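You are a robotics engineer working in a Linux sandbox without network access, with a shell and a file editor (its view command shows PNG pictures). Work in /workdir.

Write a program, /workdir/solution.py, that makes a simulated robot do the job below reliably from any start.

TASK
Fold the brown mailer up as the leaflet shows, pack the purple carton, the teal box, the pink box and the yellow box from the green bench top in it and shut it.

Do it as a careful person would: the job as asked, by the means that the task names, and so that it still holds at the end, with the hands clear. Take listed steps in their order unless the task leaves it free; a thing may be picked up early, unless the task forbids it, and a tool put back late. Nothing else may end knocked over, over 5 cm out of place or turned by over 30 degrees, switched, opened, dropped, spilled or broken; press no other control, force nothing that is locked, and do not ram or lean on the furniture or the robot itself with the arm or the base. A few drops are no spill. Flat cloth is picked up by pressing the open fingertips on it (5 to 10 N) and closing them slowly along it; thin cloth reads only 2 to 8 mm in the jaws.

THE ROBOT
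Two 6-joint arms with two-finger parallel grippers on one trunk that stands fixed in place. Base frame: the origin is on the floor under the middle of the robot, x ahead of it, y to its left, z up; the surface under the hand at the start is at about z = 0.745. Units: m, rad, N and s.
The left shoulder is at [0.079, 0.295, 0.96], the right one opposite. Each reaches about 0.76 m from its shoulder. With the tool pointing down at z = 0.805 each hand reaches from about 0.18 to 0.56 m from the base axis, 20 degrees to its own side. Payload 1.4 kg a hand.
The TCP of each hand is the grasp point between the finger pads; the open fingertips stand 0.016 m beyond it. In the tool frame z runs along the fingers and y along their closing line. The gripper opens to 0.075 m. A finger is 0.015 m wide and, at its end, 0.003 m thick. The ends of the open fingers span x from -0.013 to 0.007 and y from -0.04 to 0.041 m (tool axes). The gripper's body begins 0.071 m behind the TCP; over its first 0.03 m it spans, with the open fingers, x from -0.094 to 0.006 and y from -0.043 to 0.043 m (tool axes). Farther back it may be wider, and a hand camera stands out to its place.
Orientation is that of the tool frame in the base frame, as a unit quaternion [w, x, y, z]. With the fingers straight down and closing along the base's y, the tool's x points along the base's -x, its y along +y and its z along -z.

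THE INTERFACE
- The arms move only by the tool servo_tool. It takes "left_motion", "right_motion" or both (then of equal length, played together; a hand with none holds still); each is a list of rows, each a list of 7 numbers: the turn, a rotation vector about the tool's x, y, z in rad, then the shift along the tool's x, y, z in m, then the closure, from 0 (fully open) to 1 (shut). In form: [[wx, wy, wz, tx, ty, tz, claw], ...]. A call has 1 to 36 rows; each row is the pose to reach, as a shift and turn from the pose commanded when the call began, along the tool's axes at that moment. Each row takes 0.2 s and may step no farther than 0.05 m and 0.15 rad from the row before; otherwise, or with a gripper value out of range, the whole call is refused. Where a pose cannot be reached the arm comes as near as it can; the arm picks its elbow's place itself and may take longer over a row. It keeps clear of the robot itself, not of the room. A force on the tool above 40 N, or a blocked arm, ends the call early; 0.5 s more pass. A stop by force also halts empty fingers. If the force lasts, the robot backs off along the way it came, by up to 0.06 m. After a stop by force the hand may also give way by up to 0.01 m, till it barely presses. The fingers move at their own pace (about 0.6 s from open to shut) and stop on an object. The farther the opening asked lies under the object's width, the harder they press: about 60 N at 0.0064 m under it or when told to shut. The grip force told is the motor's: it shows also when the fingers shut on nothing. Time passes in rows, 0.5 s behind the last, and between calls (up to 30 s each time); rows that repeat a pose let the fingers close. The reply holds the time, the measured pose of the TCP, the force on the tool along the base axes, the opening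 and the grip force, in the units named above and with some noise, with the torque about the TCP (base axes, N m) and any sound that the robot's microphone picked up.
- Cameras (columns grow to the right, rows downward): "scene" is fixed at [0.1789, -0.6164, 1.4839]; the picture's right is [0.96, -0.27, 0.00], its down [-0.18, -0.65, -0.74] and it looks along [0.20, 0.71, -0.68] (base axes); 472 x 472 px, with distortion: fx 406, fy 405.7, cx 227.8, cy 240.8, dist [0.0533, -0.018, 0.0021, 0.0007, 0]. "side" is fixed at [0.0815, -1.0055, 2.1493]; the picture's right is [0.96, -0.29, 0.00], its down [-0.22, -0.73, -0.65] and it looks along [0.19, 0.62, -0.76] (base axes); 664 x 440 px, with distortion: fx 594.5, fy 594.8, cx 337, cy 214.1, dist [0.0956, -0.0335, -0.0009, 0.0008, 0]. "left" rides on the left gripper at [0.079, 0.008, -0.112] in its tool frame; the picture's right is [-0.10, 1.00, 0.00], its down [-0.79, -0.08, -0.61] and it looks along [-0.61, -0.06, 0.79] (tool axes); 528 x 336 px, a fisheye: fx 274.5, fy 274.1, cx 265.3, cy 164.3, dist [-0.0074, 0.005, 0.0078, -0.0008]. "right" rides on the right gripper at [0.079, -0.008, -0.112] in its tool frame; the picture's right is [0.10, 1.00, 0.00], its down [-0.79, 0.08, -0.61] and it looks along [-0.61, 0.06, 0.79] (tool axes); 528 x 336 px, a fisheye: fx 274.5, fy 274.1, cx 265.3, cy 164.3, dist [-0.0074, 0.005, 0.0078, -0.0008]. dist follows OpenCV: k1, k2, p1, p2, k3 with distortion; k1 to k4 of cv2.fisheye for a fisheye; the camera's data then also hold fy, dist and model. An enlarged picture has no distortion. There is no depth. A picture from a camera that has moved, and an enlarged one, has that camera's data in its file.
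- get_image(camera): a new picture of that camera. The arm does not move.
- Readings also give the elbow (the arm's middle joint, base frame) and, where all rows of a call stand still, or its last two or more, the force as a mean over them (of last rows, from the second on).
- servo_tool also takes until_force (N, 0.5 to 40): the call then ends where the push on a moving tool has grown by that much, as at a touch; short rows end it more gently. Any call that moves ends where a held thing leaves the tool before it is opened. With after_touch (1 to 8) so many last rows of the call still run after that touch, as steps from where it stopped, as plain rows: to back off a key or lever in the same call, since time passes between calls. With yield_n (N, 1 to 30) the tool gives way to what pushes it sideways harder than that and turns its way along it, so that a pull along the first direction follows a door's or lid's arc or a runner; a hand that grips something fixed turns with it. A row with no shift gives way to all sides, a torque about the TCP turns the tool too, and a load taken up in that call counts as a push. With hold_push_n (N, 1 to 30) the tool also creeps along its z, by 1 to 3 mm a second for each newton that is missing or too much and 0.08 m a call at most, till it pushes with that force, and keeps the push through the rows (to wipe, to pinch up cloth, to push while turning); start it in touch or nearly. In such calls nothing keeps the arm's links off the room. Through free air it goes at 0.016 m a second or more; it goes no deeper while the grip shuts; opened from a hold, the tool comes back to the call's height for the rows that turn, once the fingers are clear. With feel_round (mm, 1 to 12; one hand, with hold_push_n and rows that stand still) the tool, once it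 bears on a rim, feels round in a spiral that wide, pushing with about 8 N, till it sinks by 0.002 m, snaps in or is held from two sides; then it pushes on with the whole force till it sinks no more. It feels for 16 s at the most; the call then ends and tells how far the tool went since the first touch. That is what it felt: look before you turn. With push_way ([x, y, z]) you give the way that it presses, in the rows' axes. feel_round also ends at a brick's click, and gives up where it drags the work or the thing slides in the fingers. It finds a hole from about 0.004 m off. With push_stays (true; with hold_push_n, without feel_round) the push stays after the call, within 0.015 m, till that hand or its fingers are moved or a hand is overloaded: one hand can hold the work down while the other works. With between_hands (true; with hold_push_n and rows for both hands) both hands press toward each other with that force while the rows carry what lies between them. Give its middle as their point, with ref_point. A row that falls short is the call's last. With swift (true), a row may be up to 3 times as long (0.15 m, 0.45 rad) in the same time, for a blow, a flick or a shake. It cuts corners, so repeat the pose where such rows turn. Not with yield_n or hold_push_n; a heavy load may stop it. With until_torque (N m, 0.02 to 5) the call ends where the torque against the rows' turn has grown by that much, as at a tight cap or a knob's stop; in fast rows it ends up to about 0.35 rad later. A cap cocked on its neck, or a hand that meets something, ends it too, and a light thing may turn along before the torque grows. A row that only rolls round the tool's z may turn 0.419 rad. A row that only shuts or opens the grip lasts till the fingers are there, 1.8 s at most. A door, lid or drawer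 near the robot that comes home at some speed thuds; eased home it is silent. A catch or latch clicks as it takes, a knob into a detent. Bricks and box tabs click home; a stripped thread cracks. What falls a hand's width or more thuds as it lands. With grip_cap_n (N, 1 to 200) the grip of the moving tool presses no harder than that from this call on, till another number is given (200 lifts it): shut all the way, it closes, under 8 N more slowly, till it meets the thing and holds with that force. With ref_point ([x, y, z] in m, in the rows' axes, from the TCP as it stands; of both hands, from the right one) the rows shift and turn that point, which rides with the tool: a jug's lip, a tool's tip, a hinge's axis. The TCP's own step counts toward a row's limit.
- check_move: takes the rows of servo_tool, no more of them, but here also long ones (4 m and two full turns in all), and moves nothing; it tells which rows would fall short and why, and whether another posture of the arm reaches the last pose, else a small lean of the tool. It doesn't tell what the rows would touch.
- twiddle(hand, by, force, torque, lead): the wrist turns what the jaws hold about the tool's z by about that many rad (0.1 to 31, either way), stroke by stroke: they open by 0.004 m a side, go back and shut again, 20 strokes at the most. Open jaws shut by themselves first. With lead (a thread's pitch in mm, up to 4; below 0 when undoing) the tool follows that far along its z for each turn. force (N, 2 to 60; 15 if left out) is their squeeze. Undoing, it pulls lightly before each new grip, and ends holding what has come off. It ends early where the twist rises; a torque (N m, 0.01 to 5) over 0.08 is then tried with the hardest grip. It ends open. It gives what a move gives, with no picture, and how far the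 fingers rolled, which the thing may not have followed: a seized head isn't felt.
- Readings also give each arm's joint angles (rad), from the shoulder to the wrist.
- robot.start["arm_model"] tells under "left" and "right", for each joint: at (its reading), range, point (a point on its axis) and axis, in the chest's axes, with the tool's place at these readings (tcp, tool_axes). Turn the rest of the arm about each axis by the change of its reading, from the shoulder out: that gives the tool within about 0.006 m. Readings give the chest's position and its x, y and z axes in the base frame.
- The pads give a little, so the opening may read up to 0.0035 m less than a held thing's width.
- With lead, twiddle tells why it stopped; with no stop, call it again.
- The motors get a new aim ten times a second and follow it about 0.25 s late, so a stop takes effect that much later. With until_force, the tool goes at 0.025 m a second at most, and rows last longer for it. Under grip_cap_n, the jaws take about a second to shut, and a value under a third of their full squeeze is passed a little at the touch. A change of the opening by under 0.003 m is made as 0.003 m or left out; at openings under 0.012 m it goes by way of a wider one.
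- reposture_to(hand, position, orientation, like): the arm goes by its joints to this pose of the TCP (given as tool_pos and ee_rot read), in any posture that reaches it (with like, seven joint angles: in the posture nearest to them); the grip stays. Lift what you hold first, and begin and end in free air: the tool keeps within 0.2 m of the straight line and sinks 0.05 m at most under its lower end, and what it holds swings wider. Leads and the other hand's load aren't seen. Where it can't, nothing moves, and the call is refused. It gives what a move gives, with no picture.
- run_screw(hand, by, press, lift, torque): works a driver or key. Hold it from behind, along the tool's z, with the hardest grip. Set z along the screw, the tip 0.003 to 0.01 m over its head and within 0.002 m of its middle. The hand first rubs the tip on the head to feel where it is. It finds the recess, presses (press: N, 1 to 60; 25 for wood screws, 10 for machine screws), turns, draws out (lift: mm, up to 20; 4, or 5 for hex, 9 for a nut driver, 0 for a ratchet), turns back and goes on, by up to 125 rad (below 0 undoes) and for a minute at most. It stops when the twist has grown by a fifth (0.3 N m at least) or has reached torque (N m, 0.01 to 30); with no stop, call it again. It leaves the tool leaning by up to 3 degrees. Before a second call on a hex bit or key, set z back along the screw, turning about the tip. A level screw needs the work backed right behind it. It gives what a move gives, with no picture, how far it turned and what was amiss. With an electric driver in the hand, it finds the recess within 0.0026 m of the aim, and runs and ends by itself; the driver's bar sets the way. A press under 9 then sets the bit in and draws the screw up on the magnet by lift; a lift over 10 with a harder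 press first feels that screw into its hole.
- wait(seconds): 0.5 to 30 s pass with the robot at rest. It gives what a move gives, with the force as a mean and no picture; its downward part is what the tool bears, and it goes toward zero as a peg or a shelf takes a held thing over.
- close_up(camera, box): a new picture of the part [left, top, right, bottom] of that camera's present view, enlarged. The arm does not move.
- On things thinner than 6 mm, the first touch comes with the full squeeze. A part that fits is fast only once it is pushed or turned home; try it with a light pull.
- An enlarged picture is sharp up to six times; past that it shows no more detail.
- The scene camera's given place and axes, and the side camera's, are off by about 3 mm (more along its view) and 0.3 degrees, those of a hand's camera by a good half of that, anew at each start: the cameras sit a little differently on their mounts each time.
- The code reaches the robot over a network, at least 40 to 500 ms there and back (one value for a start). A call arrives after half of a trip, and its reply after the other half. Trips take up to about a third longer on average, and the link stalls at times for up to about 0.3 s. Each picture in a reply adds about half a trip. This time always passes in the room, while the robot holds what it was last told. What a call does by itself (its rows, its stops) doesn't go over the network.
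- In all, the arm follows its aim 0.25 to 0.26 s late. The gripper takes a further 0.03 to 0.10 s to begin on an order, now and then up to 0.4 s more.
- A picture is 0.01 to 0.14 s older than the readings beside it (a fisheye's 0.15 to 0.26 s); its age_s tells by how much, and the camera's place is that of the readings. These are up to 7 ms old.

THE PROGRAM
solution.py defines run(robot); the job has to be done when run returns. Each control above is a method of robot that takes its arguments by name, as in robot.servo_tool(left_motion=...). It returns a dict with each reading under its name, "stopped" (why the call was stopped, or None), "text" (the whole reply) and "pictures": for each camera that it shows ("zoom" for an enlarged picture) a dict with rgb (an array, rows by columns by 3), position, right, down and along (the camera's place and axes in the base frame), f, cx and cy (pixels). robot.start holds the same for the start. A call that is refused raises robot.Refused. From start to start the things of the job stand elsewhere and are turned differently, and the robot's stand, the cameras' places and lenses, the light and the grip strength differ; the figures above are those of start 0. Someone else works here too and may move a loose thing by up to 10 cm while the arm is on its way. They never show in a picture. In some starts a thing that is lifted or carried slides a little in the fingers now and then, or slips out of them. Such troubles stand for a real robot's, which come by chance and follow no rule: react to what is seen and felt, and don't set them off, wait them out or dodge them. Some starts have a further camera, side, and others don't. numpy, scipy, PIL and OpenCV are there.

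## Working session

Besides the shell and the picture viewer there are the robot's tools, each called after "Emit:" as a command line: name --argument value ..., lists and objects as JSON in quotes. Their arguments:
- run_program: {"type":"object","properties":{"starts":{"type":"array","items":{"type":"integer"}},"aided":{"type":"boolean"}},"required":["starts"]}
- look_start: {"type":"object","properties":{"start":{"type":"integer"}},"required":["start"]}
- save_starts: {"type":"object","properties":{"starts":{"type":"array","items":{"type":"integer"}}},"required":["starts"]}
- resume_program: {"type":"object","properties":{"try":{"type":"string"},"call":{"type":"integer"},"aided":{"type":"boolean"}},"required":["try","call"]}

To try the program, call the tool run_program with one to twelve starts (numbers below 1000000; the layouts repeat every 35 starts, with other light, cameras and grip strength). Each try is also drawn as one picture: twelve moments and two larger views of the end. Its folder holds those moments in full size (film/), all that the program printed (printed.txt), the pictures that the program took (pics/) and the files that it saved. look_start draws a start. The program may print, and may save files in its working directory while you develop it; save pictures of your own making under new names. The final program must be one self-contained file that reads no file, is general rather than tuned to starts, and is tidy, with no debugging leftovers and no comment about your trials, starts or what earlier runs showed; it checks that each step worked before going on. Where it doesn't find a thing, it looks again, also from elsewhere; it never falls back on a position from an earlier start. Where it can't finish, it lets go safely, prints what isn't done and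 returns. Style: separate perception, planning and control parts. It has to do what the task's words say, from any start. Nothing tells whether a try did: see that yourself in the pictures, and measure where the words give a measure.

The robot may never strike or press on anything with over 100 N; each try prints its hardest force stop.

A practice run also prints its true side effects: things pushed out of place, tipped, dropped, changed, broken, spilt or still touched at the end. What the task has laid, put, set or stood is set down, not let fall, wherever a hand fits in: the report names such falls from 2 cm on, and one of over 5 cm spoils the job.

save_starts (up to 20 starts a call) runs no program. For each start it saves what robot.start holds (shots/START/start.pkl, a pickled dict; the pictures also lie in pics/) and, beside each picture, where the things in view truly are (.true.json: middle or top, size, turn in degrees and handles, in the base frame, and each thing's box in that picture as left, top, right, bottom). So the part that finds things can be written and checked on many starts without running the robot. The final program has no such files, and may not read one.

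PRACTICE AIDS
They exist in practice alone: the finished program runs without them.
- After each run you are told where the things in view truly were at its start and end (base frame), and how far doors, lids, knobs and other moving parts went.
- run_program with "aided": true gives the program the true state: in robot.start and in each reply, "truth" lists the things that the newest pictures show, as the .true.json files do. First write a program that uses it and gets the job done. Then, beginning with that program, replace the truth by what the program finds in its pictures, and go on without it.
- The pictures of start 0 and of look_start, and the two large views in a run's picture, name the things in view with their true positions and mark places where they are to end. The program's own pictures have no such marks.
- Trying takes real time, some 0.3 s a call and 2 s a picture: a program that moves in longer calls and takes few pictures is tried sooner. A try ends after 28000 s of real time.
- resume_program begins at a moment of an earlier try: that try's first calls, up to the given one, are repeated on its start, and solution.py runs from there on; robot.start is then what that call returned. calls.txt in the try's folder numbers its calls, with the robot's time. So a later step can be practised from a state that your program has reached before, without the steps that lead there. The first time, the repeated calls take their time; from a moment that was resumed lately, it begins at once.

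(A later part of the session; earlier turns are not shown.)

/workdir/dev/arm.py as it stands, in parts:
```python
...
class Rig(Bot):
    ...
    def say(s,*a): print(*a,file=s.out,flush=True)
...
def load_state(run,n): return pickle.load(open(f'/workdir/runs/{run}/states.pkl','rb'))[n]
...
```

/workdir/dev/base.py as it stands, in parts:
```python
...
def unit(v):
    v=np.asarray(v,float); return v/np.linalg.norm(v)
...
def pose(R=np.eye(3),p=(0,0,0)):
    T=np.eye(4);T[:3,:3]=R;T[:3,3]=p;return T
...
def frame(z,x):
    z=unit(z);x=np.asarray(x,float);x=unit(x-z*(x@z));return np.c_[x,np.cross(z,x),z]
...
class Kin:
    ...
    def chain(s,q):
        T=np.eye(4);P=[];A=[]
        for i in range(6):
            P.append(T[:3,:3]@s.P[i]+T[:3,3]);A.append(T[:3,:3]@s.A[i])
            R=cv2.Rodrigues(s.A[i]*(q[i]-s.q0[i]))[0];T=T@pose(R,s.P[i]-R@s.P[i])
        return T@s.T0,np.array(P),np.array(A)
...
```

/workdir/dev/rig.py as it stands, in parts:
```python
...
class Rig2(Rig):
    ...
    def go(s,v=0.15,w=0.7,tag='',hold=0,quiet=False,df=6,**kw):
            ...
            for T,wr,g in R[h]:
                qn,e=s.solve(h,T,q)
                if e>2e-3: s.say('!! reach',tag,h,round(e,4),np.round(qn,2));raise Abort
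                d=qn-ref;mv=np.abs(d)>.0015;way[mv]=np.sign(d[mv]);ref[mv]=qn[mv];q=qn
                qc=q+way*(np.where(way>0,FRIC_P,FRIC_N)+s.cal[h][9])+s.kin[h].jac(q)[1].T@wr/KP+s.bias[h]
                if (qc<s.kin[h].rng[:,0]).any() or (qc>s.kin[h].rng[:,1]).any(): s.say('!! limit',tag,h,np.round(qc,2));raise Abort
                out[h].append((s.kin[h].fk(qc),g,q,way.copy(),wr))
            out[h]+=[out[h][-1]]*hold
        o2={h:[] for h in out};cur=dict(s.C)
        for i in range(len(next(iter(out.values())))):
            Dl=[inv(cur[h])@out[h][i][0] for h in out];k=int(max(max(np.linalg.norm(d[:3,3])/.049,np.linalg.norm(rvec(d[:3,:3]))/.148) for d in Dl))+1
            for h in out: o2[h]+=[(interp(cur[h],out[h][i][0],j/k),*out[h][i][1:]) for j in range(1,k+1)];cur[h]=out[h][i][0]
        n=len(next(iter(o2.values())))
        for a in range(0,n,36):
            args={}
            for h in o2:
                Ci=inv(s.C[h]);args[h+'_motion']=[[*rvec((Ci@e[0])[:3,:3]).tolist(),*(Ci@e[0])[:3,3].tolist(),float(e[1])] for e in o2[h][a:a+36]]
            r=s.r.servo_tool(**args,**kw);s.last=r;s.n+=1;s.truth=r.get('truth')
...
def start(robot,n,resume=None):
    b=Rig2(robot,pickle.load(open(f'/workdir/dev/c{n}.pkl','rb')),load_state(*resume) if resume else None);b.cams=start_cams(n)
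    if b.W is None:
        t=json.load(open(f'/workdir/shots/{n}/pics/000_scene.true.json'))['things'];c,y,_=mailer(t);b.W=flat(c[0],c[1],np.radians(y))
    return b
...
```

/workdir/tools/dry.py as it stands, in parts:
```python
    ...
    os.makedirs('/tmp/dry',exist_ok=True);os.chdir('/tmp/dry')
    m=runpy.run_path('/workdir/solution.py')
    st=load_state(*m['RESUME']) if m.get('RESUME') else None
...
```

View /workdir/shots/13/pics/000_scene.png

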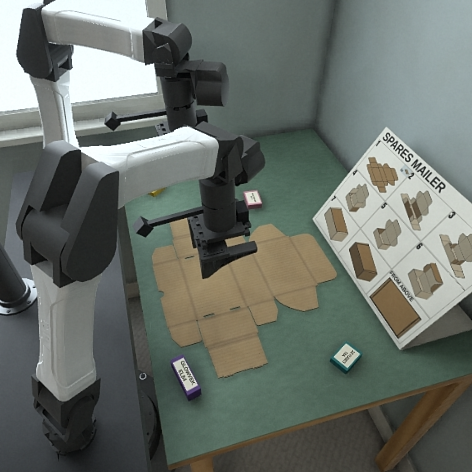

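```bash
cd /workdir; cat runs/022_start13/solution.py; cat runs/022_start13/log.txt; cat runs/021_start13/solution.py; cat runs/021_start13/log.txt; python3 - <<'E'
import pickle,collections,re
d=pickle.load(open('runs/024_start13/probe.pkl','rb'))
print(len(d))
print(collections.Counter(re.sub(r'[-\d.]+','N',x[-1])[:170] for x in d).most_common(8))
E
```

```text
import sys; sys.path.insert(0,'/workdir/dev')
from rig import *
RESUME=('021_start13',14)
@guarded
def run(robot):
    b=start(robot,13,RESUME);b.track()
    zl=lean(20,(1,0));xl=(0,-1,0)
    Hh=lambda z,N: b.T([-70,20,2.8+z],zl,xl,0,F=(0,0,-N))
    b.go(right=[b.T([60,-95,50],lean(-15,(0,1)),(1,0,0),75),b.T([70,-140,50],lean(20,(0,1)),(1,0,0),0)],left=[Hh(120,0),Hh(15,0)])
    b.go(left=[Hh(4,0),Hh(-4,0),Hh(-3,2),Hh(-2,4),Hh(0,8),Hh(0,20)],v=.02,hold=1,tag='hold')
    def Wt(t,f=0,a=20):
        z=lean(a,(0,1));u=np.array([0,-cd(t),sd(t)]);n=np.array([0,sd(t),cd(t)]);E=np.array([70,-59,1.4])+68*u-4*n
        return b.T(E+12*(z if t<90-a else -u),z,(1,0,0),0,F=f*n)
    b.go(right=[b.T([70,-140,8],lean(20,(0,1)),(1,0,0),0),Wt(17)],v=.04,hold=1,tag='under')
    def bend(t0,t1,wait):
        b.go(right=[Wt(t,2*min(1,(t-t0)/20)) for t in np.linspace(t0,t1,int((t1-t0)/8)+2)],v=.04,hold=1,tag=f'to {t1}')
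        if wait: b.go(right=Wt(t1,2),hold=wait*5,tag='held')
        b.go(right=[Wt(t,2*max(0,1-(t1-t)/20)) for t in np.linspace(t1,max(t1-50,12),8)],v=.04,hold=1,tag='back')
        return max(t1-50,12)
    t=bend(17,50,0);t=bend(t,50,7);t=bend(t,90,0);t=bend(t,90,7);b.see((30,-60,30),130);t=bend(t,120,0);t=bend(t,120,7);b.see((30,-60,30),130)
    b.go(right=Wt(t),hold=35,tag='rest')
#15  l(-122 9 134) e(-1 1 1) r(0 0 0) F(-2.7 0.6 4.9) w0.0 r(58 -92 38) e(0 0 -0) r(-0 0 -0) F(0.1 -0.5 0.9) w74.9 | [0.359, 0.012, 0.747] -88.0 0 front=17.3 Router=0.7 left hand out of reach, approached as far as the arm can: row 5 (row 5: the arm would meet the other arm; short by 0.028 m and 0.052 rad) right hand out of reach, approached as far as the arm can: row 5 (row 5: the arm would meet the other arm; short by 0.005 m and 0.035 rad)
None
import sys; sys.path.insert(0,'/workdir/dev')
from rig import *
RESUME=('018_start13',1)
@guarded
def run(robot):
    b=start(robot,13,RESUME)
    def F(a,N,d,w=75,z=0,grip=None): return b.F([60,-59+d,2.8+z],lean(-a,(0,1)),(1,0,0),w,(0,1,0),F=(0,0,-N),grip=w if grip is None else grip)
    S=lambda: b.see((60,-70,30),90)
    W=lambda: b.last['right_grip_width']*1000
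    def plant(a,d,N):
        b.go(right=[F(a,0,d,z=12),F(a,0,d,z=4)],v=.05,tag='hover')
        b.go(right=[F(a,0,d,z=-4),F(a,2,d,z=-3),F(a,4,d,z=-2),F(a,8,d),F(a,N,d)],v=.02,hold=1,tag='plant')
    plant(-2.3,5,26)
    b.go(right=F(-2.3,26,5,71,grip=66),hold=3,grip_cap_n=9,tag='pinch');w=W()
    b.go(right=[F(a,26,5,w,grip=w-4) for a in (6,14,22,30)],w=.4,tag='turn')
    b.go(right=[F(30,20,5,w+1,grip=75),F(30,2,5,75)],w=.4,tag='open');S()
    b.track()
    b.go(right=F(20,0,7,z=10),w=.5,v=.05);plant(0,9,20)
    b.go(right=F(0,20,9,72,grip=60),hold=4,grip_cap_n=7,tag='pinch');w=W()
    b.go(right=[F(a,20,9,w-a/10,grip=w-10) for a in (8,16,24,30)],w=.4,tag='turn');S()
    b.go(right=[F(30,15,9,w,grip=75),F(30,2,9,75)],tag='open')
    b.track()
    b.go(right=F(20,0,15,z=10),w=.5,v=.05);plant(0,21,20)
    for x in (60,45,25,4):
        b.go(right=F(0,20,21,x),hold=4,v=.03,tag=x);S()
        if W()>x+5:
            b.go(right=[F(a,20,21,W(),grip=x) for a in (8,16,8,0)],w=.4,tag='rock')
    b.go(right=F(0,10,21,50),hold=2,tag='open')
    b.go(right=F(0,0,21,50,z=80));S()
#2 hover r(60 -92 3) e(0 -1 -2) r(-0 -0 0) F(0.0 -0.0 1.2) w75.1 | [0.358, 0.012, 0.746] -88.0 0 
#3 plant r(60 -96 -2) e(0 -4 -4) r(-1 0 1) F(0.4 -3.9 -25.9) w74.9 
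#4 pinch r(60 -94 -2) e(0 -5 -3) r(-1 -1 1) F(0.8 -3.5 -28.4) w72.4 | [0.358, 0.012, 0.746] -89.0 0 
#5 turn r(58 -86 18) e(-2 -1 -3) r(0 -0 1) F(0.0 -1.5 -23.8) w70.4 | [0.358, 0.012, 0.746] -89.0 0 front=34.3
#6 open r(59 -90 22) e(-1 -3 0) r(-0 -0 -0) F(0.1 0.6 -1.4) w74.9 | [0.358, 0.012, 0.747] -89.0 0 front=11.8
#8  r(61 -92 26) e(1 -5 0) r(-1 0 0) F(0.1 0.8 0.3) w75.1 
#9 hover r(60 -90 6) e(0 -3 -1) r(-1 -0 -0) F(0.1 0.5 0.0) w75.1 
#10 plant r(61 -92 -1) e(1 -5 -4) r(-1 -0 -0) F(0.3 -2.9 -19.1) w75.1 | [0.358, 0.012, 0.746] -89.0 0 front=11.8
#11 pinch r(60 -91 0) e(-0 -5 -2) r(-1 -0 -0) F(0.6 -2.5 -21.5) w73.1 | [0.358, 0.012, 0.746] -89.0 0 front=12.2
#12 turn r(59 -86 17) e(-1 -5 -3) r(-1 -0 -0) F(0.0 -0.1 -17.1) w65.9 | [0.359, 0.012, 0.746] -88.0 0 front=42.6 Router=0.7
#14 open r(59 -89 22) e(-1 -7 1) r(-2 -1 -1) F(0.4 1.0 -2.2) w74.7 | [0.359, 0.012, 0.747] -88.0 0 front=17.3 Router=0.7
#15  r(58 -81 27) e(-2 -2 2) r(-1 0 -0) F(0.7 -0.0 -2.6) w74.9 | [0.36, 0.012, 0.747] -88.0 0 front=17.3
#16 hover r(61 -81 7) e(1 -5 0) r(-1 -0 -0) F(0.1 0.8 -0.2) w74.9 | [0.367, 0.014, 0.747] -88.0 0 front=14.9
#17 plant r(60 -80 -1) e(-0 -5 -3) r(-1 0 -0) F(0.3 -2.8 -19.4) w75.1 | [0.369, 0.015, 0.747] -88.0 0 front=14.1
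#18 60 r(60 -80 1) e(-0 -12 -2) r(-2 -1 -0) F(1.3 -1.2 -22.4) w71.8 | [0.37, 0.015, 0.746] -88.0 0 front=15.3
#20 rock r(59 -82 1) e(-1 -8 -2) r(-2 1 -0) F(0.4 -2.2 -19.1) w69.5 | [0.37, 0.015, 0.747] -88.0 0 front=16.0
#21 45 r(60 -81 2) e(-0 -20 -1) r(-4 -1 0) F(1.9 0.3 -24.0) w69.3 | [0.37, 0.015, 0.747] -88.0 0 front=17.7
#23 rock r(59 -81 1) e(-1 -9 -2) r(-2 1 0) F(0.5 -2.0 -19.0) w69.1 | [0.37, 0.015, 0.747] -88.0 0 front=16.0
#24 25 r(60 -80 3) e(-0 -29 -0) r(-5 -1 0) F(2.5 2.0 -24.4) w68.9 | [0.37, 0.015, 0.747] -88.0 0 front=19.4
#26 rock r(59 -81 1) e(-1 -9 -2) r(-3 1 0) F(0.4 -1.9 -19.1) w68.9 | [0.37, 0.015, 0.747] -88.0 0 front=16.7
#27 4 r(61 -78 3) e(1 -38 1) r(-7 -2 0) F(2.9 3.6 -24.6) w68.8 | [0.37, 0.015, 0.747] -88.0 0 front=21.3
#29 rock r(60 -82 1) e(-0 -10 -2) r(-2 1 0) F(0.4 -1.9 -17.7) w65.3 | [0.371, 0.015, 0.747] -88.0 0 front=16.4
#30 open r(60 -80 2) e(-0 -17 -0) r(-3 -1 0) F(1.5 1.4 -14.5) w65.2 | [0.371, 0.015, 0.747] -88.0 0 front=17.9
#31  r(50 -54 88) e(-10 9 5) r(1 2 0) F(1.2 -0.4 -3.8) w54.2 | [0.382, 0.015, 0.747] -87.0 0 front=18.5
384
[('every row is in reach', 61), ('right hand would fall short: row N, N, N, N, N, N, N, N, N, N, N, N, N, N, N, N, N, N, N, N, N, N, N, N, N, N, N, N, N, N, N, N, N, N, N, N (row N: the arm would meet the', 12), ('left hand would fall short: row N, N, N, N, N, N, N, N, N, N, N, N, N, N, N, N, N, N, N, N (row N: the arm would meet the other arm; short by N m and N rad; no clear post', 11), ('right hand would fall short: row N, N, N, N, N, N, N, N, N, N, N, N, N, N, N, N, N, N, N, N, N (row N: the arm would meet the other arm; short by N m and N rad; no clear ', 10), ('left hand would fall short: row N, N, N, N, N, N, N, N, N, N, N, N, N, N, N, N, N (row N: the arm would meet the other arm; short by N m and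 N rad; no clear posture reach', 10), ('right hand would fall short: row N, N, N, N, N, N, N, N, N, N, N (row N: the arm would meet the other arm; short by N m and N rad; no clear posture reaches the last pose ', 10), ('right hand would fall short: row N, N, N, N, N, N, N, N, N, N, N, N, N, N, N, N, N, N, N, N, N, N, N, N, N, N (row N: the arm would meet the other arm; short by N m and N', 9), ('left hand would fall short: row N, N, N, N, N, N, N, N, N, N, N, N, N (row N: the arm would meet the other arm; short by N m and N rad; no clear posture reaches the last ', 9)]
```

```bash
cd /workdir; cat > tools/clear.py <<'E'
import sys; sys.path.insert(0,'/workdir/dev')
from arm import *
import re
d=pickle.load(open('runs/024_start13/probe.pkl','rb'))
model=pickle.load(open('shots/0/start.pkl','rb'))['arm_model'];K={h:Kin(model[h]) for h in H}
S=[]
for hs,qs,ws,hm,qm,wm,P,g,txt in d:
    m=re.search(r'\(row (\d+): ([^;]*);',txt)
    k=int(m.group(1))-1 if m else 36
    why=m.group(2) if m else 'ok'
    if k==0: continue
    q=qm;qq=[]
    for i in range(min(k+1,36)):
        q,e=K[hm].ik(P[i],q,60);qq.append(q)
    S.append((hs,qs,ws,hm,qq,wm,g,why,k))
import collections
print(collections.Counter(s[7] for s in S))
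pickle.dump(S,open('/tmp/clear.pkl','wb'))
E
python3 tools/clear.py; python3 - <<'E'
import pickle,numpy as np
np.set_printoptions(precision=4,suppress=True)
m=pickle.load(open('/workdir/shots/0/start.pkl','rb'))['arm_model']['right']
for k,v in m.items(): print(k,np.array(v))
E
```

```text
Counter({'the arm would meet the other arm': 295, 'ok': 61, "the arm would meet the robot's body": 3, 'joint 3 at its end (1 is at the shoulder)': 1})
at [0.7704 0.289  0.     1.5888 1.2533 1.5916 0.751 ]
range [[-2.5831  3.0194]
 [-1.5359  2.0595]
 [ 0.      0.    ]
 [ 0.0349  3.0543]
 [-1.5359  1.5359]
 [ 0.0349  3.1067]
 [-2.0595  2.0595]]
point [[ 0.06   -0.3    -0.0409]
 [ 0.0743 -0.2861  0.    ]
 [ 0.0743 -0.2861  0.    ]
 [ 0.1283 -0.2337  0.2531]
 [ 0.3089 -0.0584  0.2362]
 [ 0.3378 -0.0303  0.1626]
 [ 0.3103 -0.0581  0.1269]]
axis [[ 0.      0.      1.    ]
 [-0.6965  0.7176  0.    ]
 [ 0.      0.      0.    ]
 [-0.6965  0.7176  0.    ]
 [-0.6965  0.7176  0.    ]
 [-0.7176 -0.6964 -0.0105]
 [ 0.022  -0.0076 -0.9997]]
slides [False False False False False False False]
tcp [ 0.2692 -0.06   -0.005 ]
tool_axes [[-0.9996 -0.0193 -0.0219]
 [-0.0191  0.9998 -0.008 ]
 [ 0.022  -0.0076 -0.9997]]
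```

```bash
cd /workdir; cat > tools/clear2.py <<'E'
import sys; sys.path.insert(0,'/workdir/dev')
from arm import *
model=pickle.load(open('shots/0/start.pkl','rb'))['arm_model'];K={h:Kin(model[h]) for h in H}
S=pickle.load(open('/tmp/clear.pkl','rb'))
def frames(h,q):
    T,P,A=K[h].chain(q)
    f5=pose(frame(P[3]-P[4]-A[4]*((P[3]-P[4])@A[4]),A[4]),P[4])
    f4=pose(np.c_[unit(P[3]-P[2]),A[3],np.cross(unit(P[3]-P[2]),A[3])],P[3])
    f6=pose(frame(A[5],A[4]),P[5])
    return np.array([T,f6,f5,f4])
# link, centre, radius
SP=[(0,[0,0,0],.012),(0,[-.015,0,-.035],.025),(0,[-.07,0,-.085],.035),(0,[-.03,.02,-.085],.035),(0,[-.03,-.02,-.085],.035),(0,[.079,0,-.112],.02),(0,[.03,0,-.115],.015),
(1,[0,0,0],.04),(2,[0,0,0],.04),(2,[.03,0,.07],.045),(2,[-.03,0,.07],.045),(3,[0,.02,0],.04),(3,[0,-.02,0],.04),(3,[-.08,0,.0],.04),(3,[-.16,0,.0],.04)]
L=np.array([s[0] for s in SP]);x0=np.array([[*s[1],s[2]] for s in SP])
A=[];B=[];Y=[];WA=[];WB=[]
for hs,qs,ws,hm,qq,wm,g,why,k in S:
    fs=frames(hs,qs)
    if 'other arm' in why:
        for q,y in((qq[-1],-1),(qq[-2],1)): A.append(fs);B.append(frames(hm,q));Y.append(y);WA.append(ws/1000);WB.append(wm)
    elif why=='ok': A.append(fs);B.append(frames(hm,qq[-1]));Y.append(1);WA.append(ws/1000);WB.append(wm)
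A,B,Y,WA,WB=map(np.array,(A,B,Y,WA,WB))
def pts(F,x,w):
    c=np.tile(x[None,:,:3],(len(F),1,1));l=L;r=x[:,3]
    c2=c[:,:2].copy();c[:,:2,1]+=w[:,None]/2;c2[:,:,1]-=w[:,None]/2
    c=np.concatenate([c,c2],1);l=np.r_[L,0,0];r=np.r_[r,r[:2]]
    return np.einsum('nkij,nkj->nki',F[:,l,:3,:3],c)+F[:,l,:3,3],r
def dist(x):
    a,r=pts(A,x,WA);b,_=pts(B,x,WB)
    return np.linalg.norm(a[:,:,None]-b[:,None],axis=3)-r[:,None]-r[None]
def f(v):
    x=v.reshape(-1,4);d=dist(x).reshape(len(Y),-1).min(1)
    return np.r_[np.minimum(d*Y-.001,0)/.003,((x-x0)/.02).ravel()]
r=least_squares(f,x0.ravel(),loss='soft_l1',max_nfev=40);x=r.x.reshape(-1,4)
print(np.c_[L,np.round(x*1000)]);D=dist(x).reshape(len(Y),-1);d=D.min(1)
print(np.percentile(d[Y<0]*1000,[1,10,50,90,97,99,100]),np.percentile(d[Y>0]*1000,[0,1,10,50]))
import collections
n=len(SP)+2;print(collections.Counter(tuple(sorted(divmod(int(i),n))) for i in D.argmin(1)[Y<0]).most_common(25))
E
time python3 tools/clear2.py
```

```text
Traceback (most recent call last):
  File "/workdir/tools/clear2.py", line 33, in <module>
    r=least_squares(f,x0.ravel(),loss='soft_l1',max_nfev=40);x=r.x.reshape(-1,4)
  File "/workdir/tools/clear2.py", line 31, in f
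    x=v.reshape(-1,4);d=dist(x).reshape(len(Y),-1).min(1)
                        ~~~~^^^
  File "/workdir/tools/clear2.py", line 28, in dist
    a,r=pts(A,x,WA);b,_=pts(B,x,WB)
        ~~~^^^^^^^^
  File "/workdir/tools/clear2.py", line 26, in pts
    return np.einsum('nkij,nkj->nki',F[:,l,:3,:3],c)+F[:,l,:3,3],r
           ~~~~~~~~~~~~~~~~~~~~~~~~~~~~~~~~~~~~~~~~~^~~~~~~~~~~~
ValueError: operands could not be broadcast together with shapes (651,17,3) (17,651,3) 

real	0m0.585s
user	0m0.746s
sys	0m0.037s
```

```bash
cd /workdir; sed -i "s/return np.einsum('nkij,nkj->nki',F\[:,l,:3,:3\],c)+F\[:,l,:3,3\],r/F=F[:,l];return np.einsum('nkij,nkj->nki',F[:,:,:3,:3],c)+F[:,:,:3,3],r/" tools/clear2.py; time python3 tools/clear2.py
```

```text
[[   0.  -28.   36.  -16.   15.]
 [   0.  -18.  -38.  -57.   -3.]
 [   0.  -96.   -7.  -61.   14.]
 [   0.  -30.   40.  -78.    9.]
 [   0.  -39.  -38.  -98.    6.]
 [   0.   98.   -3. -114.    0.]
 [   0.   37.    6.  -96.    4.]
 [   1.    1.    1.   -2.   26.]
 [   2.   -1.    9.    5.   56.]
 [   2.   20.  -14.   66.   22.]
 [   2.  -15.  -15.   40.   23.]
 [   3.   16.   20.  -18.   33.]
 [   3.    1.  -18.    5.   39.]
 [   3.  -78.    5.   10.   41.]
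 [   3. -194.  -13.   -2.   32.]]
[-24.0053 -10.678   -3.0689   8.7769  18.1544  23.6288  40.9944] [-22.5266 -16.0052  -3.8515   4.1034]
[((8, 8), 88), ((2, 8), 33), ((8, 11), 26), ((8, 9), 25), ((8, 12), 24), ((8, 13), 11), ((8, 16), 10), ((8, 10), 9), ((5, 8), 9), ((6, 8), 7), ((3, 8), 6), ((4, 8), 6), ((0, 8), 5), ((5, 7), 4), ((1, 8), 3), ((9, 11), 2), ((12, 14), 2), ((8, 14), 2), ((5, 11), 2), ((0, 0), 2), ((10, 12), 1), ((9, 13), 1), ((10, 14), 1), ((2, 2), 1), ((2, 6), 1)]
real	0m20.902s
user	0m21.885s
sys	0m2.758s
```

```bash
cd /workdir; python3 - <<'E'
import re
s=open('tools/clear2.py').read()
a=s.index('def frames');b=s.index('L=np.array')
s=s[:a]+'''def frames(h,q):
    T,P,A=K[h].chain(q);c=P[4]+A[4]*((P[5]-P[4])@A[4])
    f5=pose(frame(P[3]-c-A[4]*((P[3]-c)@A[4]),A[4]),c)
    f4=pose(np.c_[unit(P[3]-P[2]),A[3],np.cross(unit(P[3]-P[2]),A[3])],P[3])
    f6=pose(frame(A[5],A[4]),c)
    return np.array([T,f6,f5,f4])
SP=[(0,[0,0,0],.015),(0,[-.015,0,-.035],.025),(0,[-.075,0,-.085],.03),(0,[-.02,.02,-.085],.03),(0,[-.02,-.02,-.085],.03),(0,[.079,0,-.112],.02),(0,[.03,0,-.115],.015),(0,[-.044,0,-.12],.035),
(1,[0,0,0],.035),(2,[.04,0,0],.035),(2,[.06,0,0],.03),(2,[-.03,0,0],.03),(2,[.04,0,.04],.03),(2,[0,0,.07],.035),(3,[0,.02,0],.035),(3,[0,-.02,0],.035),(3,[-.07,0,.02],.035),(3,[-.14,0,.03],.035)]
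'''+s[b:]
s=s.replace("(x-x0)/.02","(x-x0)/.01").replace("max_nfev=40","max_nfev=60")
open('tools/clear2.py','w').write(s)
E
time python3 tools/clear2.py
```

```text
[[   0.   -9.   26.   17.   10.]
 [   0.   -0.  -25.  -49.    8.]
 [   0.  -90.   -6.  -82.   19.]
 [   0.  -14.   29.  -86.   13.]
 [   0.  -56.  -48.  -83.   12.]
 [   0.  103.   -2. -117.    8.]
 [   0.   20.   -2. -119.    3.]
 [   0.  -43.    1. -146.   28.]
 [   1.    2.   -5.   -7.   32.]
 [   2.   51.   -6.  -10.   30.]
 [   2.   74.   -7.   -2.   30.]
 [   2.  -68.   -4.   -1.   30.]
 [   2.   55.   -4.   36.   34.]
 [   2.    0.    0.   70.   35.]
 [   3.   12.    8.   -1.   39.]
 [   3.    1.  -18.    9.   38.]
 [   3.  -65.   -5.   17.   41.]
 [   3. -154.   -6.   13.   40.]]
[-17.0207  -9.8807  -2.9671   5.5238  17.2571  26.7021  45.7363] [-32.6034 -14.4956  -3.4152   3.1896]
[((10, 11), 49), ((11, 12), 28), ((10, 14), 28), ((11, 15), 20), ((2, 11), 16), ((2, 10), 15), ((9, 11), 11), ((3, 10), 7), ((4, 11), 7), ((5, 7), 7), ((8, 11), 6), ((10, 12), 6), ((5, 11), 6), ((11, 19), 6), ((0, 2), 6), ((12, 14), 5), ((7, 10), 5), ((2, 4), 4), ((11, 17), 4), ((11, 16), 4), ((2, 2), 4), ((6, 11), 3), ((2, 19), 3), ((5, 14), 3), ((2, 12), 3)]
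real	0m53.964s
user	0m51.387s
sys	0m7.790s
```

```bash
cd /workdir; cat > tools/clear3.py <<'E'
import sys; sys.path.insert(0,'/workdir/dev')
from arm import *
exec(open('tools/clear2.py').read().split('SP=[')[0].split("from arm import *")[1])
X=[]
for hs,qs,ws,hm,qq,wm,g,why,k in S:
    if 'other arm' in why:
        a=frames(hs,qs);b=frames(hm,qq[-1]);Ta,Pa,_=K[hs].chain(qs);Tb,Pb,_=K[hm].chain(qq[-1])
        X.append((np.linalg.norm(a[1,:3,3]-b[1,:3,3]),np.linalg.norm(Pa[4]-Pb[4]),np.linalg.norm(Pa[3]-Pb[3]),np.linalg.norm(Ta[:3,3]-Tb[:3,3]),*(tf(inv(a[2]),b[2][:3,3])),hs=='left'))
X=np.array(X);print(np.percentile(X[:,:4]*1000,[0,5,25,50,75,95],axis=0))
import matplotlib; 
E
python3 tools/clear3.py 2>&1 | head; python3 - <<'E'
import pickle,numpy as np
np.set_printoptions(precision=4,suppress=True)
m=pickle.load(open('/workdir/shots/0/start.pkl','rb'))['arm_model']['left']
for k in ('at','point','axis','tcp'): print(k,np.array(m[k]))
E
```

```text
[[113.2542  83.0786 108.9275  25.3836]
 [126.66    87.9304 125.8161  64.4457]
 [136.3615  99.5706 146.9625 114.9423]
 [148.9815 112.8249 162.8372 153.1736]
 [165.2447 141.6159 184.9989 185.7119]
 [203.9025 190.3329 222.0078 227.8379]]
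Traceback (most recent call last):
  File "/workdir/tools/clear3.py", line 10, in <module>
    import matplotlib;
    ^^^^^^^^^^^^^^^^^
at [0.2588 0.199  0.     1.5425 1.3884 1.5574 0.2522]
point [[ 0.06    0.3    -0.0409]
 [ 0.0793  0.2949  0.    ]
 [ 0.0793  0.2949  0.    ]
 [ 0.1298  0.2815  0.2588]
 [ 0.373   0.2171  0.2763]
 [ 0.412   0.2068  0.2028]
 [ 0.3741  0.2163  0.167 ]]
axis [[ 0.      0.     -1.    ]
 [ 0.256   0.9667  0.    ]
 [ 0.      0.      0.    ]
 [ 0.256   0.9667  0.    ]
 [ 0.256   0.9667  0.    ]
 [ 0.9666 -0.256   0.0117]
 [-0.0079  0.0159  0.9998]]
tcp [0.3312 0.2145 0.0357]
```

```bash
cd /workdir; cat > tools/clear3.py <<'E'
import sys; sys.path.insert(0,'/workdir/dev')
from arm import *
model=pickle.load(open('shots/0/start.pkl','rb'))['arm_model'];K={h:Kin(model[h]) for h in H}
S=pickle.load(open('/tmp/clear.pkl','rb'))
def segs(h,q):
    T,P,A=K[h].chain(q);N=np.vstack([P[2:],T[:3,3]]);t=np.linspace(0,1,21)[:,None]
    return np.array([a+(b-a)*t for a,b in zip(N,N[1:])]),T
D=[];Y=[];E=[]
for hs,qs,ws,hm,qq,wm,g,why,k in S:
    a,Ta=segs(hs,qs)
    for q,y in (((qq[-1],-1),(qq[-2],1)) if 'other arm' in why else ((qq[-1],1),) if why=='ok' else ()):
        b,Tb=segs(hm,q);d=np.linalg.norm(a[:,None,:,None]-b[None,:,None],axis=4).min((2,3));D.append(d);Y.append(y);E.append((a,Ta,b,Tb,ws/1000,wm))
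D=np.array(D)*1000;Y=np.array(Y);pickle.dump((D,Y,E),open('/tmp/c3.pkl','wb'))
for p in (0,1,3,10): print(np.round(np.percentile(D[Y>0],p,axis=0)))
print(np.round(np.percentile(D[Y<0].reshape(-1,16).min(1),np.arange(0,101,5))))
print(np.round(np.percentile(D[Y>0].reshape(-1,16).min(1),np.arange(0,101,5))))
E
python3 tools/clear3.py
```

```text
[[ 65.  65.  83. 107.]
 [ 84.  84.  88.  66.]
 [ 84.  84.  88.  63.]
 [ 98.  83.  62.   4.]]
[[ 97.  85.  89. 126.]
 [ 94.  90.  89.  91.]
 [ 94.  89.  89.  83.]
 [123.  85.  80.  16.]]
[[120.  92.  98. 139.]
 [106.  92.  93.  95.]
 [107.  91.  91.  93.]
 [132.  91.  84.  30.]]
[[133. 112. 115. 149.]
 [115.  98.  98. 113.]
 [115.  95.  96. 104.]
 [145. 100.  98.  57.]]
[ 18.  51.  65.  74.  81.  85.  87.  89.  91.  92.  95.  97. 100. 102. 103. 105. 107. 111. 118. 129. 181.]
[  4.  42.  57.  70.  77.  87.  91.  93.  95.  98. 100. 102. 104. 107. 109. 111. 114. 117. 125. 135. 187.]
```

```bash
cd /workdir; cat > tools/clear4.py <<'E'
import sys; sys.path.insert(0,'/workdir/dev')
from arm import *
import collections
D,Y,E=pickle.load(open('/tmp/c3.pkl','rb'))
a=np.array([e[0][:3,::2] for e in E]).reshape(len(E),-1,3);b=np.array([e[2][:3,::2] for e in E]).reshape(len(E),-1,3)
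Ta=np.array([e[1] for e in E]);Tb=np.array([e[3] for e in E]);wa=np.array([e[4] for e in E]);wb=np.array([e[5] for e in E])
x0=np.array([[0,0,0,.012],[-.015,0,-.035,.02],[-.075,0,-.085,.02],[-.02,.025,-.085,.02],[-.02,-.025,-.085,.02],[-.065,.025,-.085,.02],[-.065,-.025,-.085,.02],[.079,0,-.112,.025],[.04,0,-.115,.02],[-.044,0,-.12,.035]])
def P(s,T,w,x,r):
    c=np.tile(x[None,:,:3],(len(T),1,1));c2=c[:,:2].copy();c[:,:2,1]+=w[:,None]/2;c2[:,:,1]=-c2[:,:,1]-w[:,None]/2;c=np.concatenate([c,c2],1)
    return np.concatenate([s,np.einsum('nij,nkj->nki',T[:,:3,:3],c)+T[:,None,:3,3]],1),np.r_[np.repeat(r,11),x[:,3],x[:2,3]]
def dist(v):
    x=v[3:].reshape(-1,4);p,r=P(a,Ta,wa,x,v[:3]);q,_=P(b,Tb,wb,x,v[:3])
    return np.sqrt(np.maximum((p*p).sum(2)[:,:,None]+(q*q).sum(2)[:,None]-2*p@q.transpose(0,2,1),0))-r[:,None]-r[None]
v0=np.r_[.045,.045,.045,x0.ravel()]
f=lambda v:np.r_[np.minimum(dist(v).reshape(len(Y),-1).min(1)*Y-.001,0)/.003,(v-v0)/.01]
v=least_squares(f,v0,loss='soft_l1',max_nfev=30).x
print(v[:3]*1000);print(np.round(v[3:].reshape(-1,4)*1000));Dd=dist(v).reshape(len(Y),-1);d=Dd.min(1)
print(np.percentile(d[Y<0]*1000,[1,10,50,90,97,99,100]),np.percentile(d[Y>0]*1000,[0,1,10,50]))
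n=45;nm=lambda i:'abc'[i//11] if i<33 else str(i-33)
print(collections.Counter(tuple(sorted(map(nm,divmod(int(i),n)))) for i in Dd.argmin(1)[Y<0]).most_common(25))
E
time python3 tools/clear4.py
```

```text
[38.3168 50.641  31.0261]
[[  -9.    3.    7.    9.]
 [  -8.   23.  -45.    6.]
 [ -88.    7.  -56.   14.]
 [ -21.   45.  -84.    9.]
 [ -31.  -33.  -78.    7.]
 [ -88.   23.  -75.   12.]
 [ -75.  -41.  -69.    9.]
 [  92.    5. -104.    5.]
 [  32.   -2. -118.   -2.]
 [ -45.    1. -125.   27.]]
[-21.4159 -14.6017  -1.9746   8.4705  14.8149  27.9214  29.7855] [-23.4233 -15.3268  -6.9966   4.3301]
[(('b', 'b'), 154), (('6', 'b'), 18), (('a', 'b'), 17), (('5', 'b'), 16), (('2', 'b'), 16), (('7', 'b'), 14), (('11', 'b'), 11), (('3', 'b'), 8), (('8', 'b'), 7), (('7', 'c'), 4), (('4', 'b'), 3), (('1', 'b'), 3), (('3', '7'), 2), (('7', '9'), 2), (('10', '2'), 2), (('5', '6'), 2), (('11', '9'), 2), (('6', '6'), 1), (('b', 'c'), 1), (('2', '7'), 1), (('5', '7'), 1), (('2', '6'), 1), (('10', '5'), 1), (('11', '6'), 1), (('1', '3'), 1)]
real	0m12.753s
user	0m12.916s
sys	0m2.343s
```

```bash
cd /workdir; cat >> dev/rig.py <<'E'
HS=np.array([[-3,0,5,9],[-15,0,-30,16],[-85,0,-65,16],[-85,35,-78,14],[-85,-35,-78,14],[-20,35,-82,14],[-20,-35,-82,14],[88,0,-110,16],[35,0,-118,8],[-45,0,-125,32]])/1000
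def hull(k,q,w):
    T,P,A=k.chain(q);t=np.linspace(0,1,6)[:,None];c=np.vstack([HS[:2,:3]+[0,w/2,0],HS[:2,:3]-[0,w/2,0],HS[2:,:3]])
    return np.vstack([P[i]+(P[i+1]-P[i])*t for i in (2,3,4)]+[tf(T,c)]),np.r_[np.repeat([.044,.052,.04],6),HS[:2,3],HS[:,3]]
def clearance(kin,q,w):
    (a,r),(b,_)=[hull(kin[h],q[h],w[h]) for h in H];return (np.linalg.norm(a[:,None]-b[None],axis=2)-r[:,None]-r[None]).min()*1000
E
python3 - <<'E'
s=open('/workdir/dev/rig.py').read()
s=s.replace("        o2={h:[] for h in out};cur=dict(s.C)\n","""        cl=min(clearance(s.kin,{h:out[h][i][2] if h in out else s.qd[h] for h in H},{h:.075*(1-(out[h][i][1] if h in out else s.g[h])) for h in H}) for i in range(len(next(iter(out.values())))))
        if cl<8: s.say('!! arms',tag,round(cl))
        o2={h:[] for h in out};cur=dict(s.C)
""")
open('/workdir/dev/rig.py','w').write(s)
E
cp runs/022_start13/solution.py solution.py; python3 tools/dry.py 13
```

```text
#35 rest r(70 -82 53) e(0 -0 -0) r(-0 -0 -0) F(0.0 -0.0 0.0) w0.0 
```

```bash
cd /workdir; cat runs/022_start13/calls.txt | tail -3 | cut -c1-600; python3 - <<'E'
import sys; sys.path.insert(0,'/workdir/dev')
from rig import *
model=pickle.load(open('shots/0/start.pkl','rb'))['arm_model'];K={h:Kin(model[h]) for h in H}
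for st in (load_state('021_start13',14),load_state('022_start13',15)):
    print(clearance(K,st['qd'],{h:.075 for h in H}))
    for h in H: T,P,A=K[h].chain(st['qd'][h]);print(h,st['qd'][h]);print(np.round(np.vstack([P[2:],T[:3,3]])*1000))
E
```

```text
13 25.8 s close_up
14 27.6 s servo_tool
15 29.4 s servo_tool
126.7058455265779
left [0.1763 0.2658 1.7995 1.1328 1.5698 0.1817]
[[ 148.  284. 1215.]
 [ 388.  241. 1151.]
 [ 423.  235. 1075.]
 [ 382.  243. 1042.]
 [ 331.  243.  914.]]
right [ 0.7498  0.978   1.2999  1.3144  1.2193 -0.9245]
[[ 235. -137. 1108.]
 [ 400.   16.  994.]
 [ 402.   19.  910.]
 [ 357.   -7.  897.]
 [ 289.  -54.  787.]]
22.71600168156287
left [0.335 0.433 1.662 1.014 1.349 0.346]
[[ 184.  257. 1200.]
 [ 412.  177. 1129.]
 [ 452.  164. 1056.]
 [ 413.  169. 1021.]
 [ 363.  140.  895.]]
right [ 0.815  0.773  1.536  1.122  1.319 -0.829]
[[ 200. -151. 1149.]
 [ 352.   10. 1028.]
 [ 364.   22.  946.]
 [ 325.   -6.  925.]
 [ 278.  -54.  804.]]
```

```bash
cd /workdir; python3 - <<'E'
import sys; sys.path.insert(0,'/workdir/dev')
from rig import *
model=pickle.load(open('shots/0/start.pkl','rb'))['arm_model'];K={h:Kin(model[h]) for h in H}
st=load_state('022_start13',15)
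(a,r),(b,_)=[hull(K[h],st['qd'][h],.075) for h in H];D=np.linalg.norm(a[:,None]-b[None],axis=2)-r[:,None]-r[None]
i,j=np.unravel_index(D.argmin(),D.shape);print(i,j,a[i],b[j],D.min())
for h in H: print(K[h].fk(st['qd'][h]))
E
```

```text
21 11 [0.3802 0.1102 0.9316] [0.3635 0.0222 0.9463] 0.022716001681562868
[[-0.999  -0.0119 -0.0423  0.3635]
 [-0.0024  0.9759 -0.2182  0.1402]
 [ 0.0439 -0.2178 -0.975   0.8948]
 [ 0.      0.      0.      1.    ]]
[[ 0.0395 -0.9279 -0.3708  0.2778]
 [-0.9991 -0.0304 -0.0302 -0.0544]
 [ 0.0168  0.3717 -0.9282  0.8039]
 [ 0.      0.      0.      1.    ]]
```

```bash
cd /workdir; python3 - <<'E'
s=open('/workdir/dev/rig.py').read()
a=s.index("        cl=min(");b=s.index("        if cl<8")
s=s[:a]+"""        cl=min(clearance(s.kin,{h:out[h][i][2] if h in mv else s.qd[h] for h in H},{h:.075*(1-(out[h][i][1] if h in mv else s.g[h])) for h in H}) for i in range(len(next(iter(out.values())))) for mv in ([list(out)]+[[h] for h in out] if len(out)>1 else [list(out)]))
"""+s[b:]
open('/workdir/dev/rig.py','w').write(s)
s=open('/workdir/solution.py').read()
s=s.replace(",0)],left=[Hh(120,0),Hh(15,0)])",",0)]);b.go(left=[Hh(120,0),Hh(15,0)])")
open('/workdir/solution.py','w').write(s)
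E
python3 tools/dry.py 13
```

```text
#36 rest r(70 -82 53) e(0 -0 -0) r(-0 -0 -0) F(0.0 -0.0 0.0) w0.0 
```

Emit:
resume_program --try "021_start13" --call 14 --aided true

```text
start 13: the program ran to its end; ended at 31 s after 1 calls; force stops 0; side effects: none; picture: runs/025_start13/film.png
truly, at the start (base frame, m): brown mailer middle [0.358, 0.012, 0.746], turned -88.0 degrees; purple carton middle [0.248, -0.214, 0.759], turned -167.0 degrees; brown mailer inside top [0.362, 0.012, 0.748], turned -88.0 degrees; teal box middle [0.576, -0.26, 0.753], turned 118.0 degrees; pink box middle [0.549, 0.268, 0.753], turned 174.0 degrees; yellow box middle [0.283, 0.4, 0.753], turned -53.0 degrees; brown mailer right front ear middle [0.27, -0.112, 0.746], turned to -0.0 degrees (shut 90.0, open 0.0); brown mailer right outer wall middle [0.362, -0.121, 0.746], turned to -0.0 degrees (shut 90.0, open 0.0); brown mailer right wall top middle [0.363, -0.158, 0.746], turned to 0.0 degrees (shut 90.0, open 0.0); brown mailer front wall middle [0.266, 0.009, 0.746], turned to 0.0 degrees (shut 90.0, open 0.0); brown mailer right inner wall middle [0.364, -0.195, 0.746], turned to 0.0 degrees (shut 90.0, open 0.0); brown mailer right back ear middle [0.453, -0.107, 0.746], turned to 0.0 degrees (shut 90.0, open 0.0); brown mailer back wall middle [0.451, 0.014, 0.746], turned to -0.0 degrees (shut 90.0, open 0.0); brown mailer left front ear middle [0.263, 0.131, 0.746], turned to -0.0 degrees (shut 90.0, open 0.0); brown mailer left outer wall middle [0.355, 0.144, 0.746], turned to -0.0 degrees (shut 90.0, open 0.0); brown mailer left wall top middle [0.354, 0.182, 0.746], turned to 0.0 degrees (shut 90.0, open 0.0)
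truly, at the end (base frame, m): brown mailer middle [0.359, 0.012, 0.747], turned -88.0 degrees; purple carton middle [0.248, -0.214, 0.759], turned -167.0 degrees; brown mailer inside top [0.363, 0.012, 0.748], turned -88.0 degrees; teal box middle [0.576, -0.26, 0.753], turned 118.0 degrees; pink box middle [0.549, 0.268, 0.753], turned 174.0 degrees; yellow box middle [0.283, 0.4, 0.753], turned -53.0 degrees; brown mailer right front ear middle [0.272, -0.111, 0.756], turned to 0.0 degrees (shut 90.0, open 0.0); brown mailer front wall middle [0.268, 0.01, 0.757], turned to 17.3 degrees (shut 90.0, open 0.0); brown mailer right outer wall middle [0.363, -0.12, 0.747], turned to 0.7 degrees (shut 90.0, open 0.0); brown mailer left inner wall middle [0.354, 0.219, 0.747], turned to -0.0 degrees (shut 90.0, open 0.0); brown mailer left wall top middle [0.355, 0.182, 0.747], turned to -0.0 degrees (shut 90.0, open 0.0); brown mailer right wall top middle [0.364, -0.158, 0.747], turned to -0.1 degrees (shut 90.0, open 0.0); brown mailer left outer wall middle [0.356, 0.145, 0.747], turned to 0.2 degrees (shut 90.0, open 0.0); brown mailer left front ear middle [0.266, 0.131, 0.756], turned to -0.0 degrees (shut 90.0, open 0.0); brown mailer right inner wall middle [0.365, -0.194, 0.748], turned to -0.1 degrees (shut 90.0, open 0.0); brown mailer left back ear middle [0.448, 0.136, 0.747], turned to -0.0 degrees (shut 90.0, open 0.0)
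truly, parts that move: brown mailer right front ear turns from 90 (shut) to 0 (open) degrees: -0 at the start, -0 to -0 on the way, 0 at the end; brown mailer right outer wall turns from 90 (shut) to 0 (open) degrees: -0 at the start, -0 to 0.7 on the way, 0.7 at the end; brown mailer right wall top turns from 90 (shut) to 0 (open) degrees: 0 at the start, -0.1 to 0 on the way, -0.1 at the end; brown mailer front wall turns from 90 (shut) to 0 (open) degrees: 0 at the start, 0 to 17.3 on the way, 17.3 at the end; brown mailer right inner wall turns from 90 (shut) to 0 (open) degrees: 0 at the start, -0.1 to 0 on the way, -0.1 at the end; brown mailer right back ear turns from 90 (shut) to 0 (open) degrees: 0 at the start, 0 to 0 on the way, 0 at the end; brown mailer back wall turns from 90 (shut) to 0 (open) degrees: -0 at the start, -0 to -0 on the way, -0 at the end; brown mailer left front ear turns from 90 (shut) to 0 (open) degrees: -0 at the start, -0 to -0 on the way, -0 at the end
```

```bash
cd /workdir; cat runs/025_start13/log.txt
```

```text
#15  r(65 -128 51) e(0 0 -0) r(-0 -0 0) F(0.9 -0.3 -1.6) w43.7 | [0.359, 0.012, 0.747] -88.0 0 front=17.3 Router=0.7 right hand out of reach, approached as far as the arm can: row 7 (row 7: the arm would meet the robot's body; short by 0.004 m and 0.035 rad)
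None
```

```bash
cd /workdir; cat > tools/body.py <<'E'
import sys; sys.path.insert(0,'/workdir/dev')
from rig import *
import re
model=pickle.load(open('shots/0/start.pkl','rb'))['arm_model'];K={h:Kin(model[h]) for h in H}
d,pq=pickle.load(open('runs/023_start13/probe.pkl','rb'))
import collections
S=[]
for P,g,txt in d:
    for h in P:
        m=re.search(h+r' hand would fall short: [^(]*\(row (\d+): ([^;]*);',txt)
        k=int(m.group(1))-1 if m else 36;why=m.group(2) if m else 'ok'
        q=pq[h];qq=[]
        for i in range(min(k+1,36)): q,e=K[h].ik(P[h][i],q,60);qq.append(q)
        S.append((h,qq,g,why))
print(collections.Counter(s[3] for s in S))
pickle.dump(S,open('/tmp/body.pkl','wb'))
E
python3 tools/body.py; cat > tools/body2.py <<'E'
import sys; sys.path.insert(0,'/workdir/dev')
from rig import *
model=pickle.load(open('shots/0/start.pkl','rb'))['arm_model'];K={h:Kin(model[h]) for h in H}
S=pickle.load(open('/tmp/body.pkl','rb'));A=[];Y=[]
for h,qq,g,why in S:
    if len(qq)<2: continue
    for q,y in(((qq[-1],-1),(qq[-2],1)) if 'body' in why else ((qq[-1],1),) if why=='ok' else ((qq[-2],1),)):
        p,r=hull(K[h],q,.075*(1-g));A.append(p);Y.append(y)
A=np.array(A);Y=np.array(Y)
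def dist(v):
    lo=np.array([-.5,-v[1],v[3]]);hi=np.array([v[0],v[1],v[2]]);e=np.maximum(lo-A,A-hi)
    return np.linalg.norm(np.maximum(e,0),axis=2)+np.minimum(e.max(2),0)-r
v=least_squares(lambda v:np.minimum(dist(v).min(1)*Y,0)/.003,[.12,.4,.9,.5],loss='soft_l1').x;print(v)
D=dist(v);d=D.min(1)*1000
print(np.percentile(d[Y<0],[1,10,50,90,97,99,100]),np.percentile(d[Y>0],[0,1,10,50]))
for i in np.where(Y<0)[0][:60]: j=D[i].argmin();print(j,np.round(A[i,j]*1000),round(d[i]),end=' | ')
E
python3 tools/body2.py
```

```text
Counter({'ok': 870, "the arm would meet the robot's body": 102, 'the arm would meet the other arm': 71, 'joint 6 at its end (1 is at the shoulder)': 14, 'joint 4 at its end (1 is at the shoulder)': 6, 'joint 3 at its end (1 is at the shoulder)': 5})Traceback (most recent call last):
  File "/workdir/tools/body2.py", line 8, in <module>
    p,r=hull(K[h],q,.075*(1-g));A.append(p);Y.append(y)
                          ~^~
TypeError: unsupported operand type(s) for -: 'int' and 'list'
```

```bash
cd /workdir; python3 -c "
import pickle;d,pq=pickle.load(open('runs/023_start13/probe.pkl','rb'));print(d[0][1])"; sed -i 's/S.append((h,qq,g,why))/S.append((h,qq,g[H.index(h)],why))/' tools/body.py; python3 tools/body.py; python3 tools/body2.py
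```

```text
[1.0, 0.0]
Counter({'ok': 870, "the arm would meet the robot's body": 102, 'the arm would meet the other arm': 71, 'joint 6 at its end (1 is at the shoulder)': 14, 'joint 4 at its end (1 is at the shoulder)': 6, 'joint 3 at its end (1 is at the shoulder)': 5})
[0.1566 0.4    0.8703 0.5   ]
[-28.7194 -21.1911   0.2734  21.6101  42.2772  46.8358  47.3317] [-28.504  -15.0035  23.9898 138.6988]
18 [ 166. -297.  847.] 0 | 27 [101. 247. 890.] 4 | 18 [ 187. -296.  870.] 22 | 22 [168.  95. 879.] -2 | 11 [198.  11. 875.] -10 | 27 [ 175. -221.  849.] 3 | 27 [155. 233. 865.] -18 | 11 [202. -68. 875.] -6 | 27 [147. 254. 865.] -21 | 18 [ 120. -133.  879.] -1 | 18 [165. 238. 860.] -1 | 21 [ 154. -160.  846.] -19 | 20 [207. 228. 847.] 41 | 25 [ 159. -199.  870.] -12 | 27 [177. 197. 790.] 5 | 19 [ 161. -270.  795.] -12 | 27 [ 56. 132. 891.] 5 | 21 [155. 188. 844.] -18 | 19 [ 191. -274.  882.] 20 | 19 [176. 143. 858.] 4 | 27 [ 172. -334.  834.] 0 | 18 [149. 207. 789.] -17 | 27 [ 177. -241.  839.] 4 | 27 [174. 338. 807.] 2 | 18 [ 161. -191.  884.] 5 | 20 [172. 179. 851.] 6 | 26 [ 174. -238.  857.] 3 | 20 [142. 217. 789.] -23 | 18 [ 167. -206.  884.] 8 | 18 [152. 310. 822.] -14 | 19 [ 173. -209.  872.] 0 | 19 [181. 111. 873.] 8 | 18 [ 167. -190.  859.] 1 | 18 [212. 288. 855.] 47 | 27 [ 122. -321.  929.] 43 | 23 [166. 350. 847.] -5 | 18 [ 147. -262.  878.] -2 | 26 [159. 170. 876.] -8 | 25 [165. 299. 880.] -1 | 19 [168. 203. 866.] -4 | 18 [ 212. -239.  878.] 47 | 19 [151. 149. 863.] -22 | 27 [  83. -342.  910.] 24 | 18 [ 166. -260.  835.] 0 | 26 [164. 216. 884.] 1 | 27 [ 179. -257.  813.] 6 | 18 [133. 258. 852.] -27 | 21 [158.  87. 865.] -14 | 21 [ 147. -224.  871.] -16 | 20 [167. 145. 789.] 1 | 18 [ 158. -116.  775.] -7 | 27 [174. 242. 835.] 2 | 27 [113. 334. 884.] -3 | 23 [ 164.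 -198.  803.] -7 | 18 [168. 143. 848.] 2 | 27 [ 186. -136.  836.] 13 | 27 [ 132. -171.  862.] -24 | 22 [156. 147. 887.] 0 | 21 [ 153. -190.  828.] -20 | 27 [130. 278. 925.] 39 | 
```

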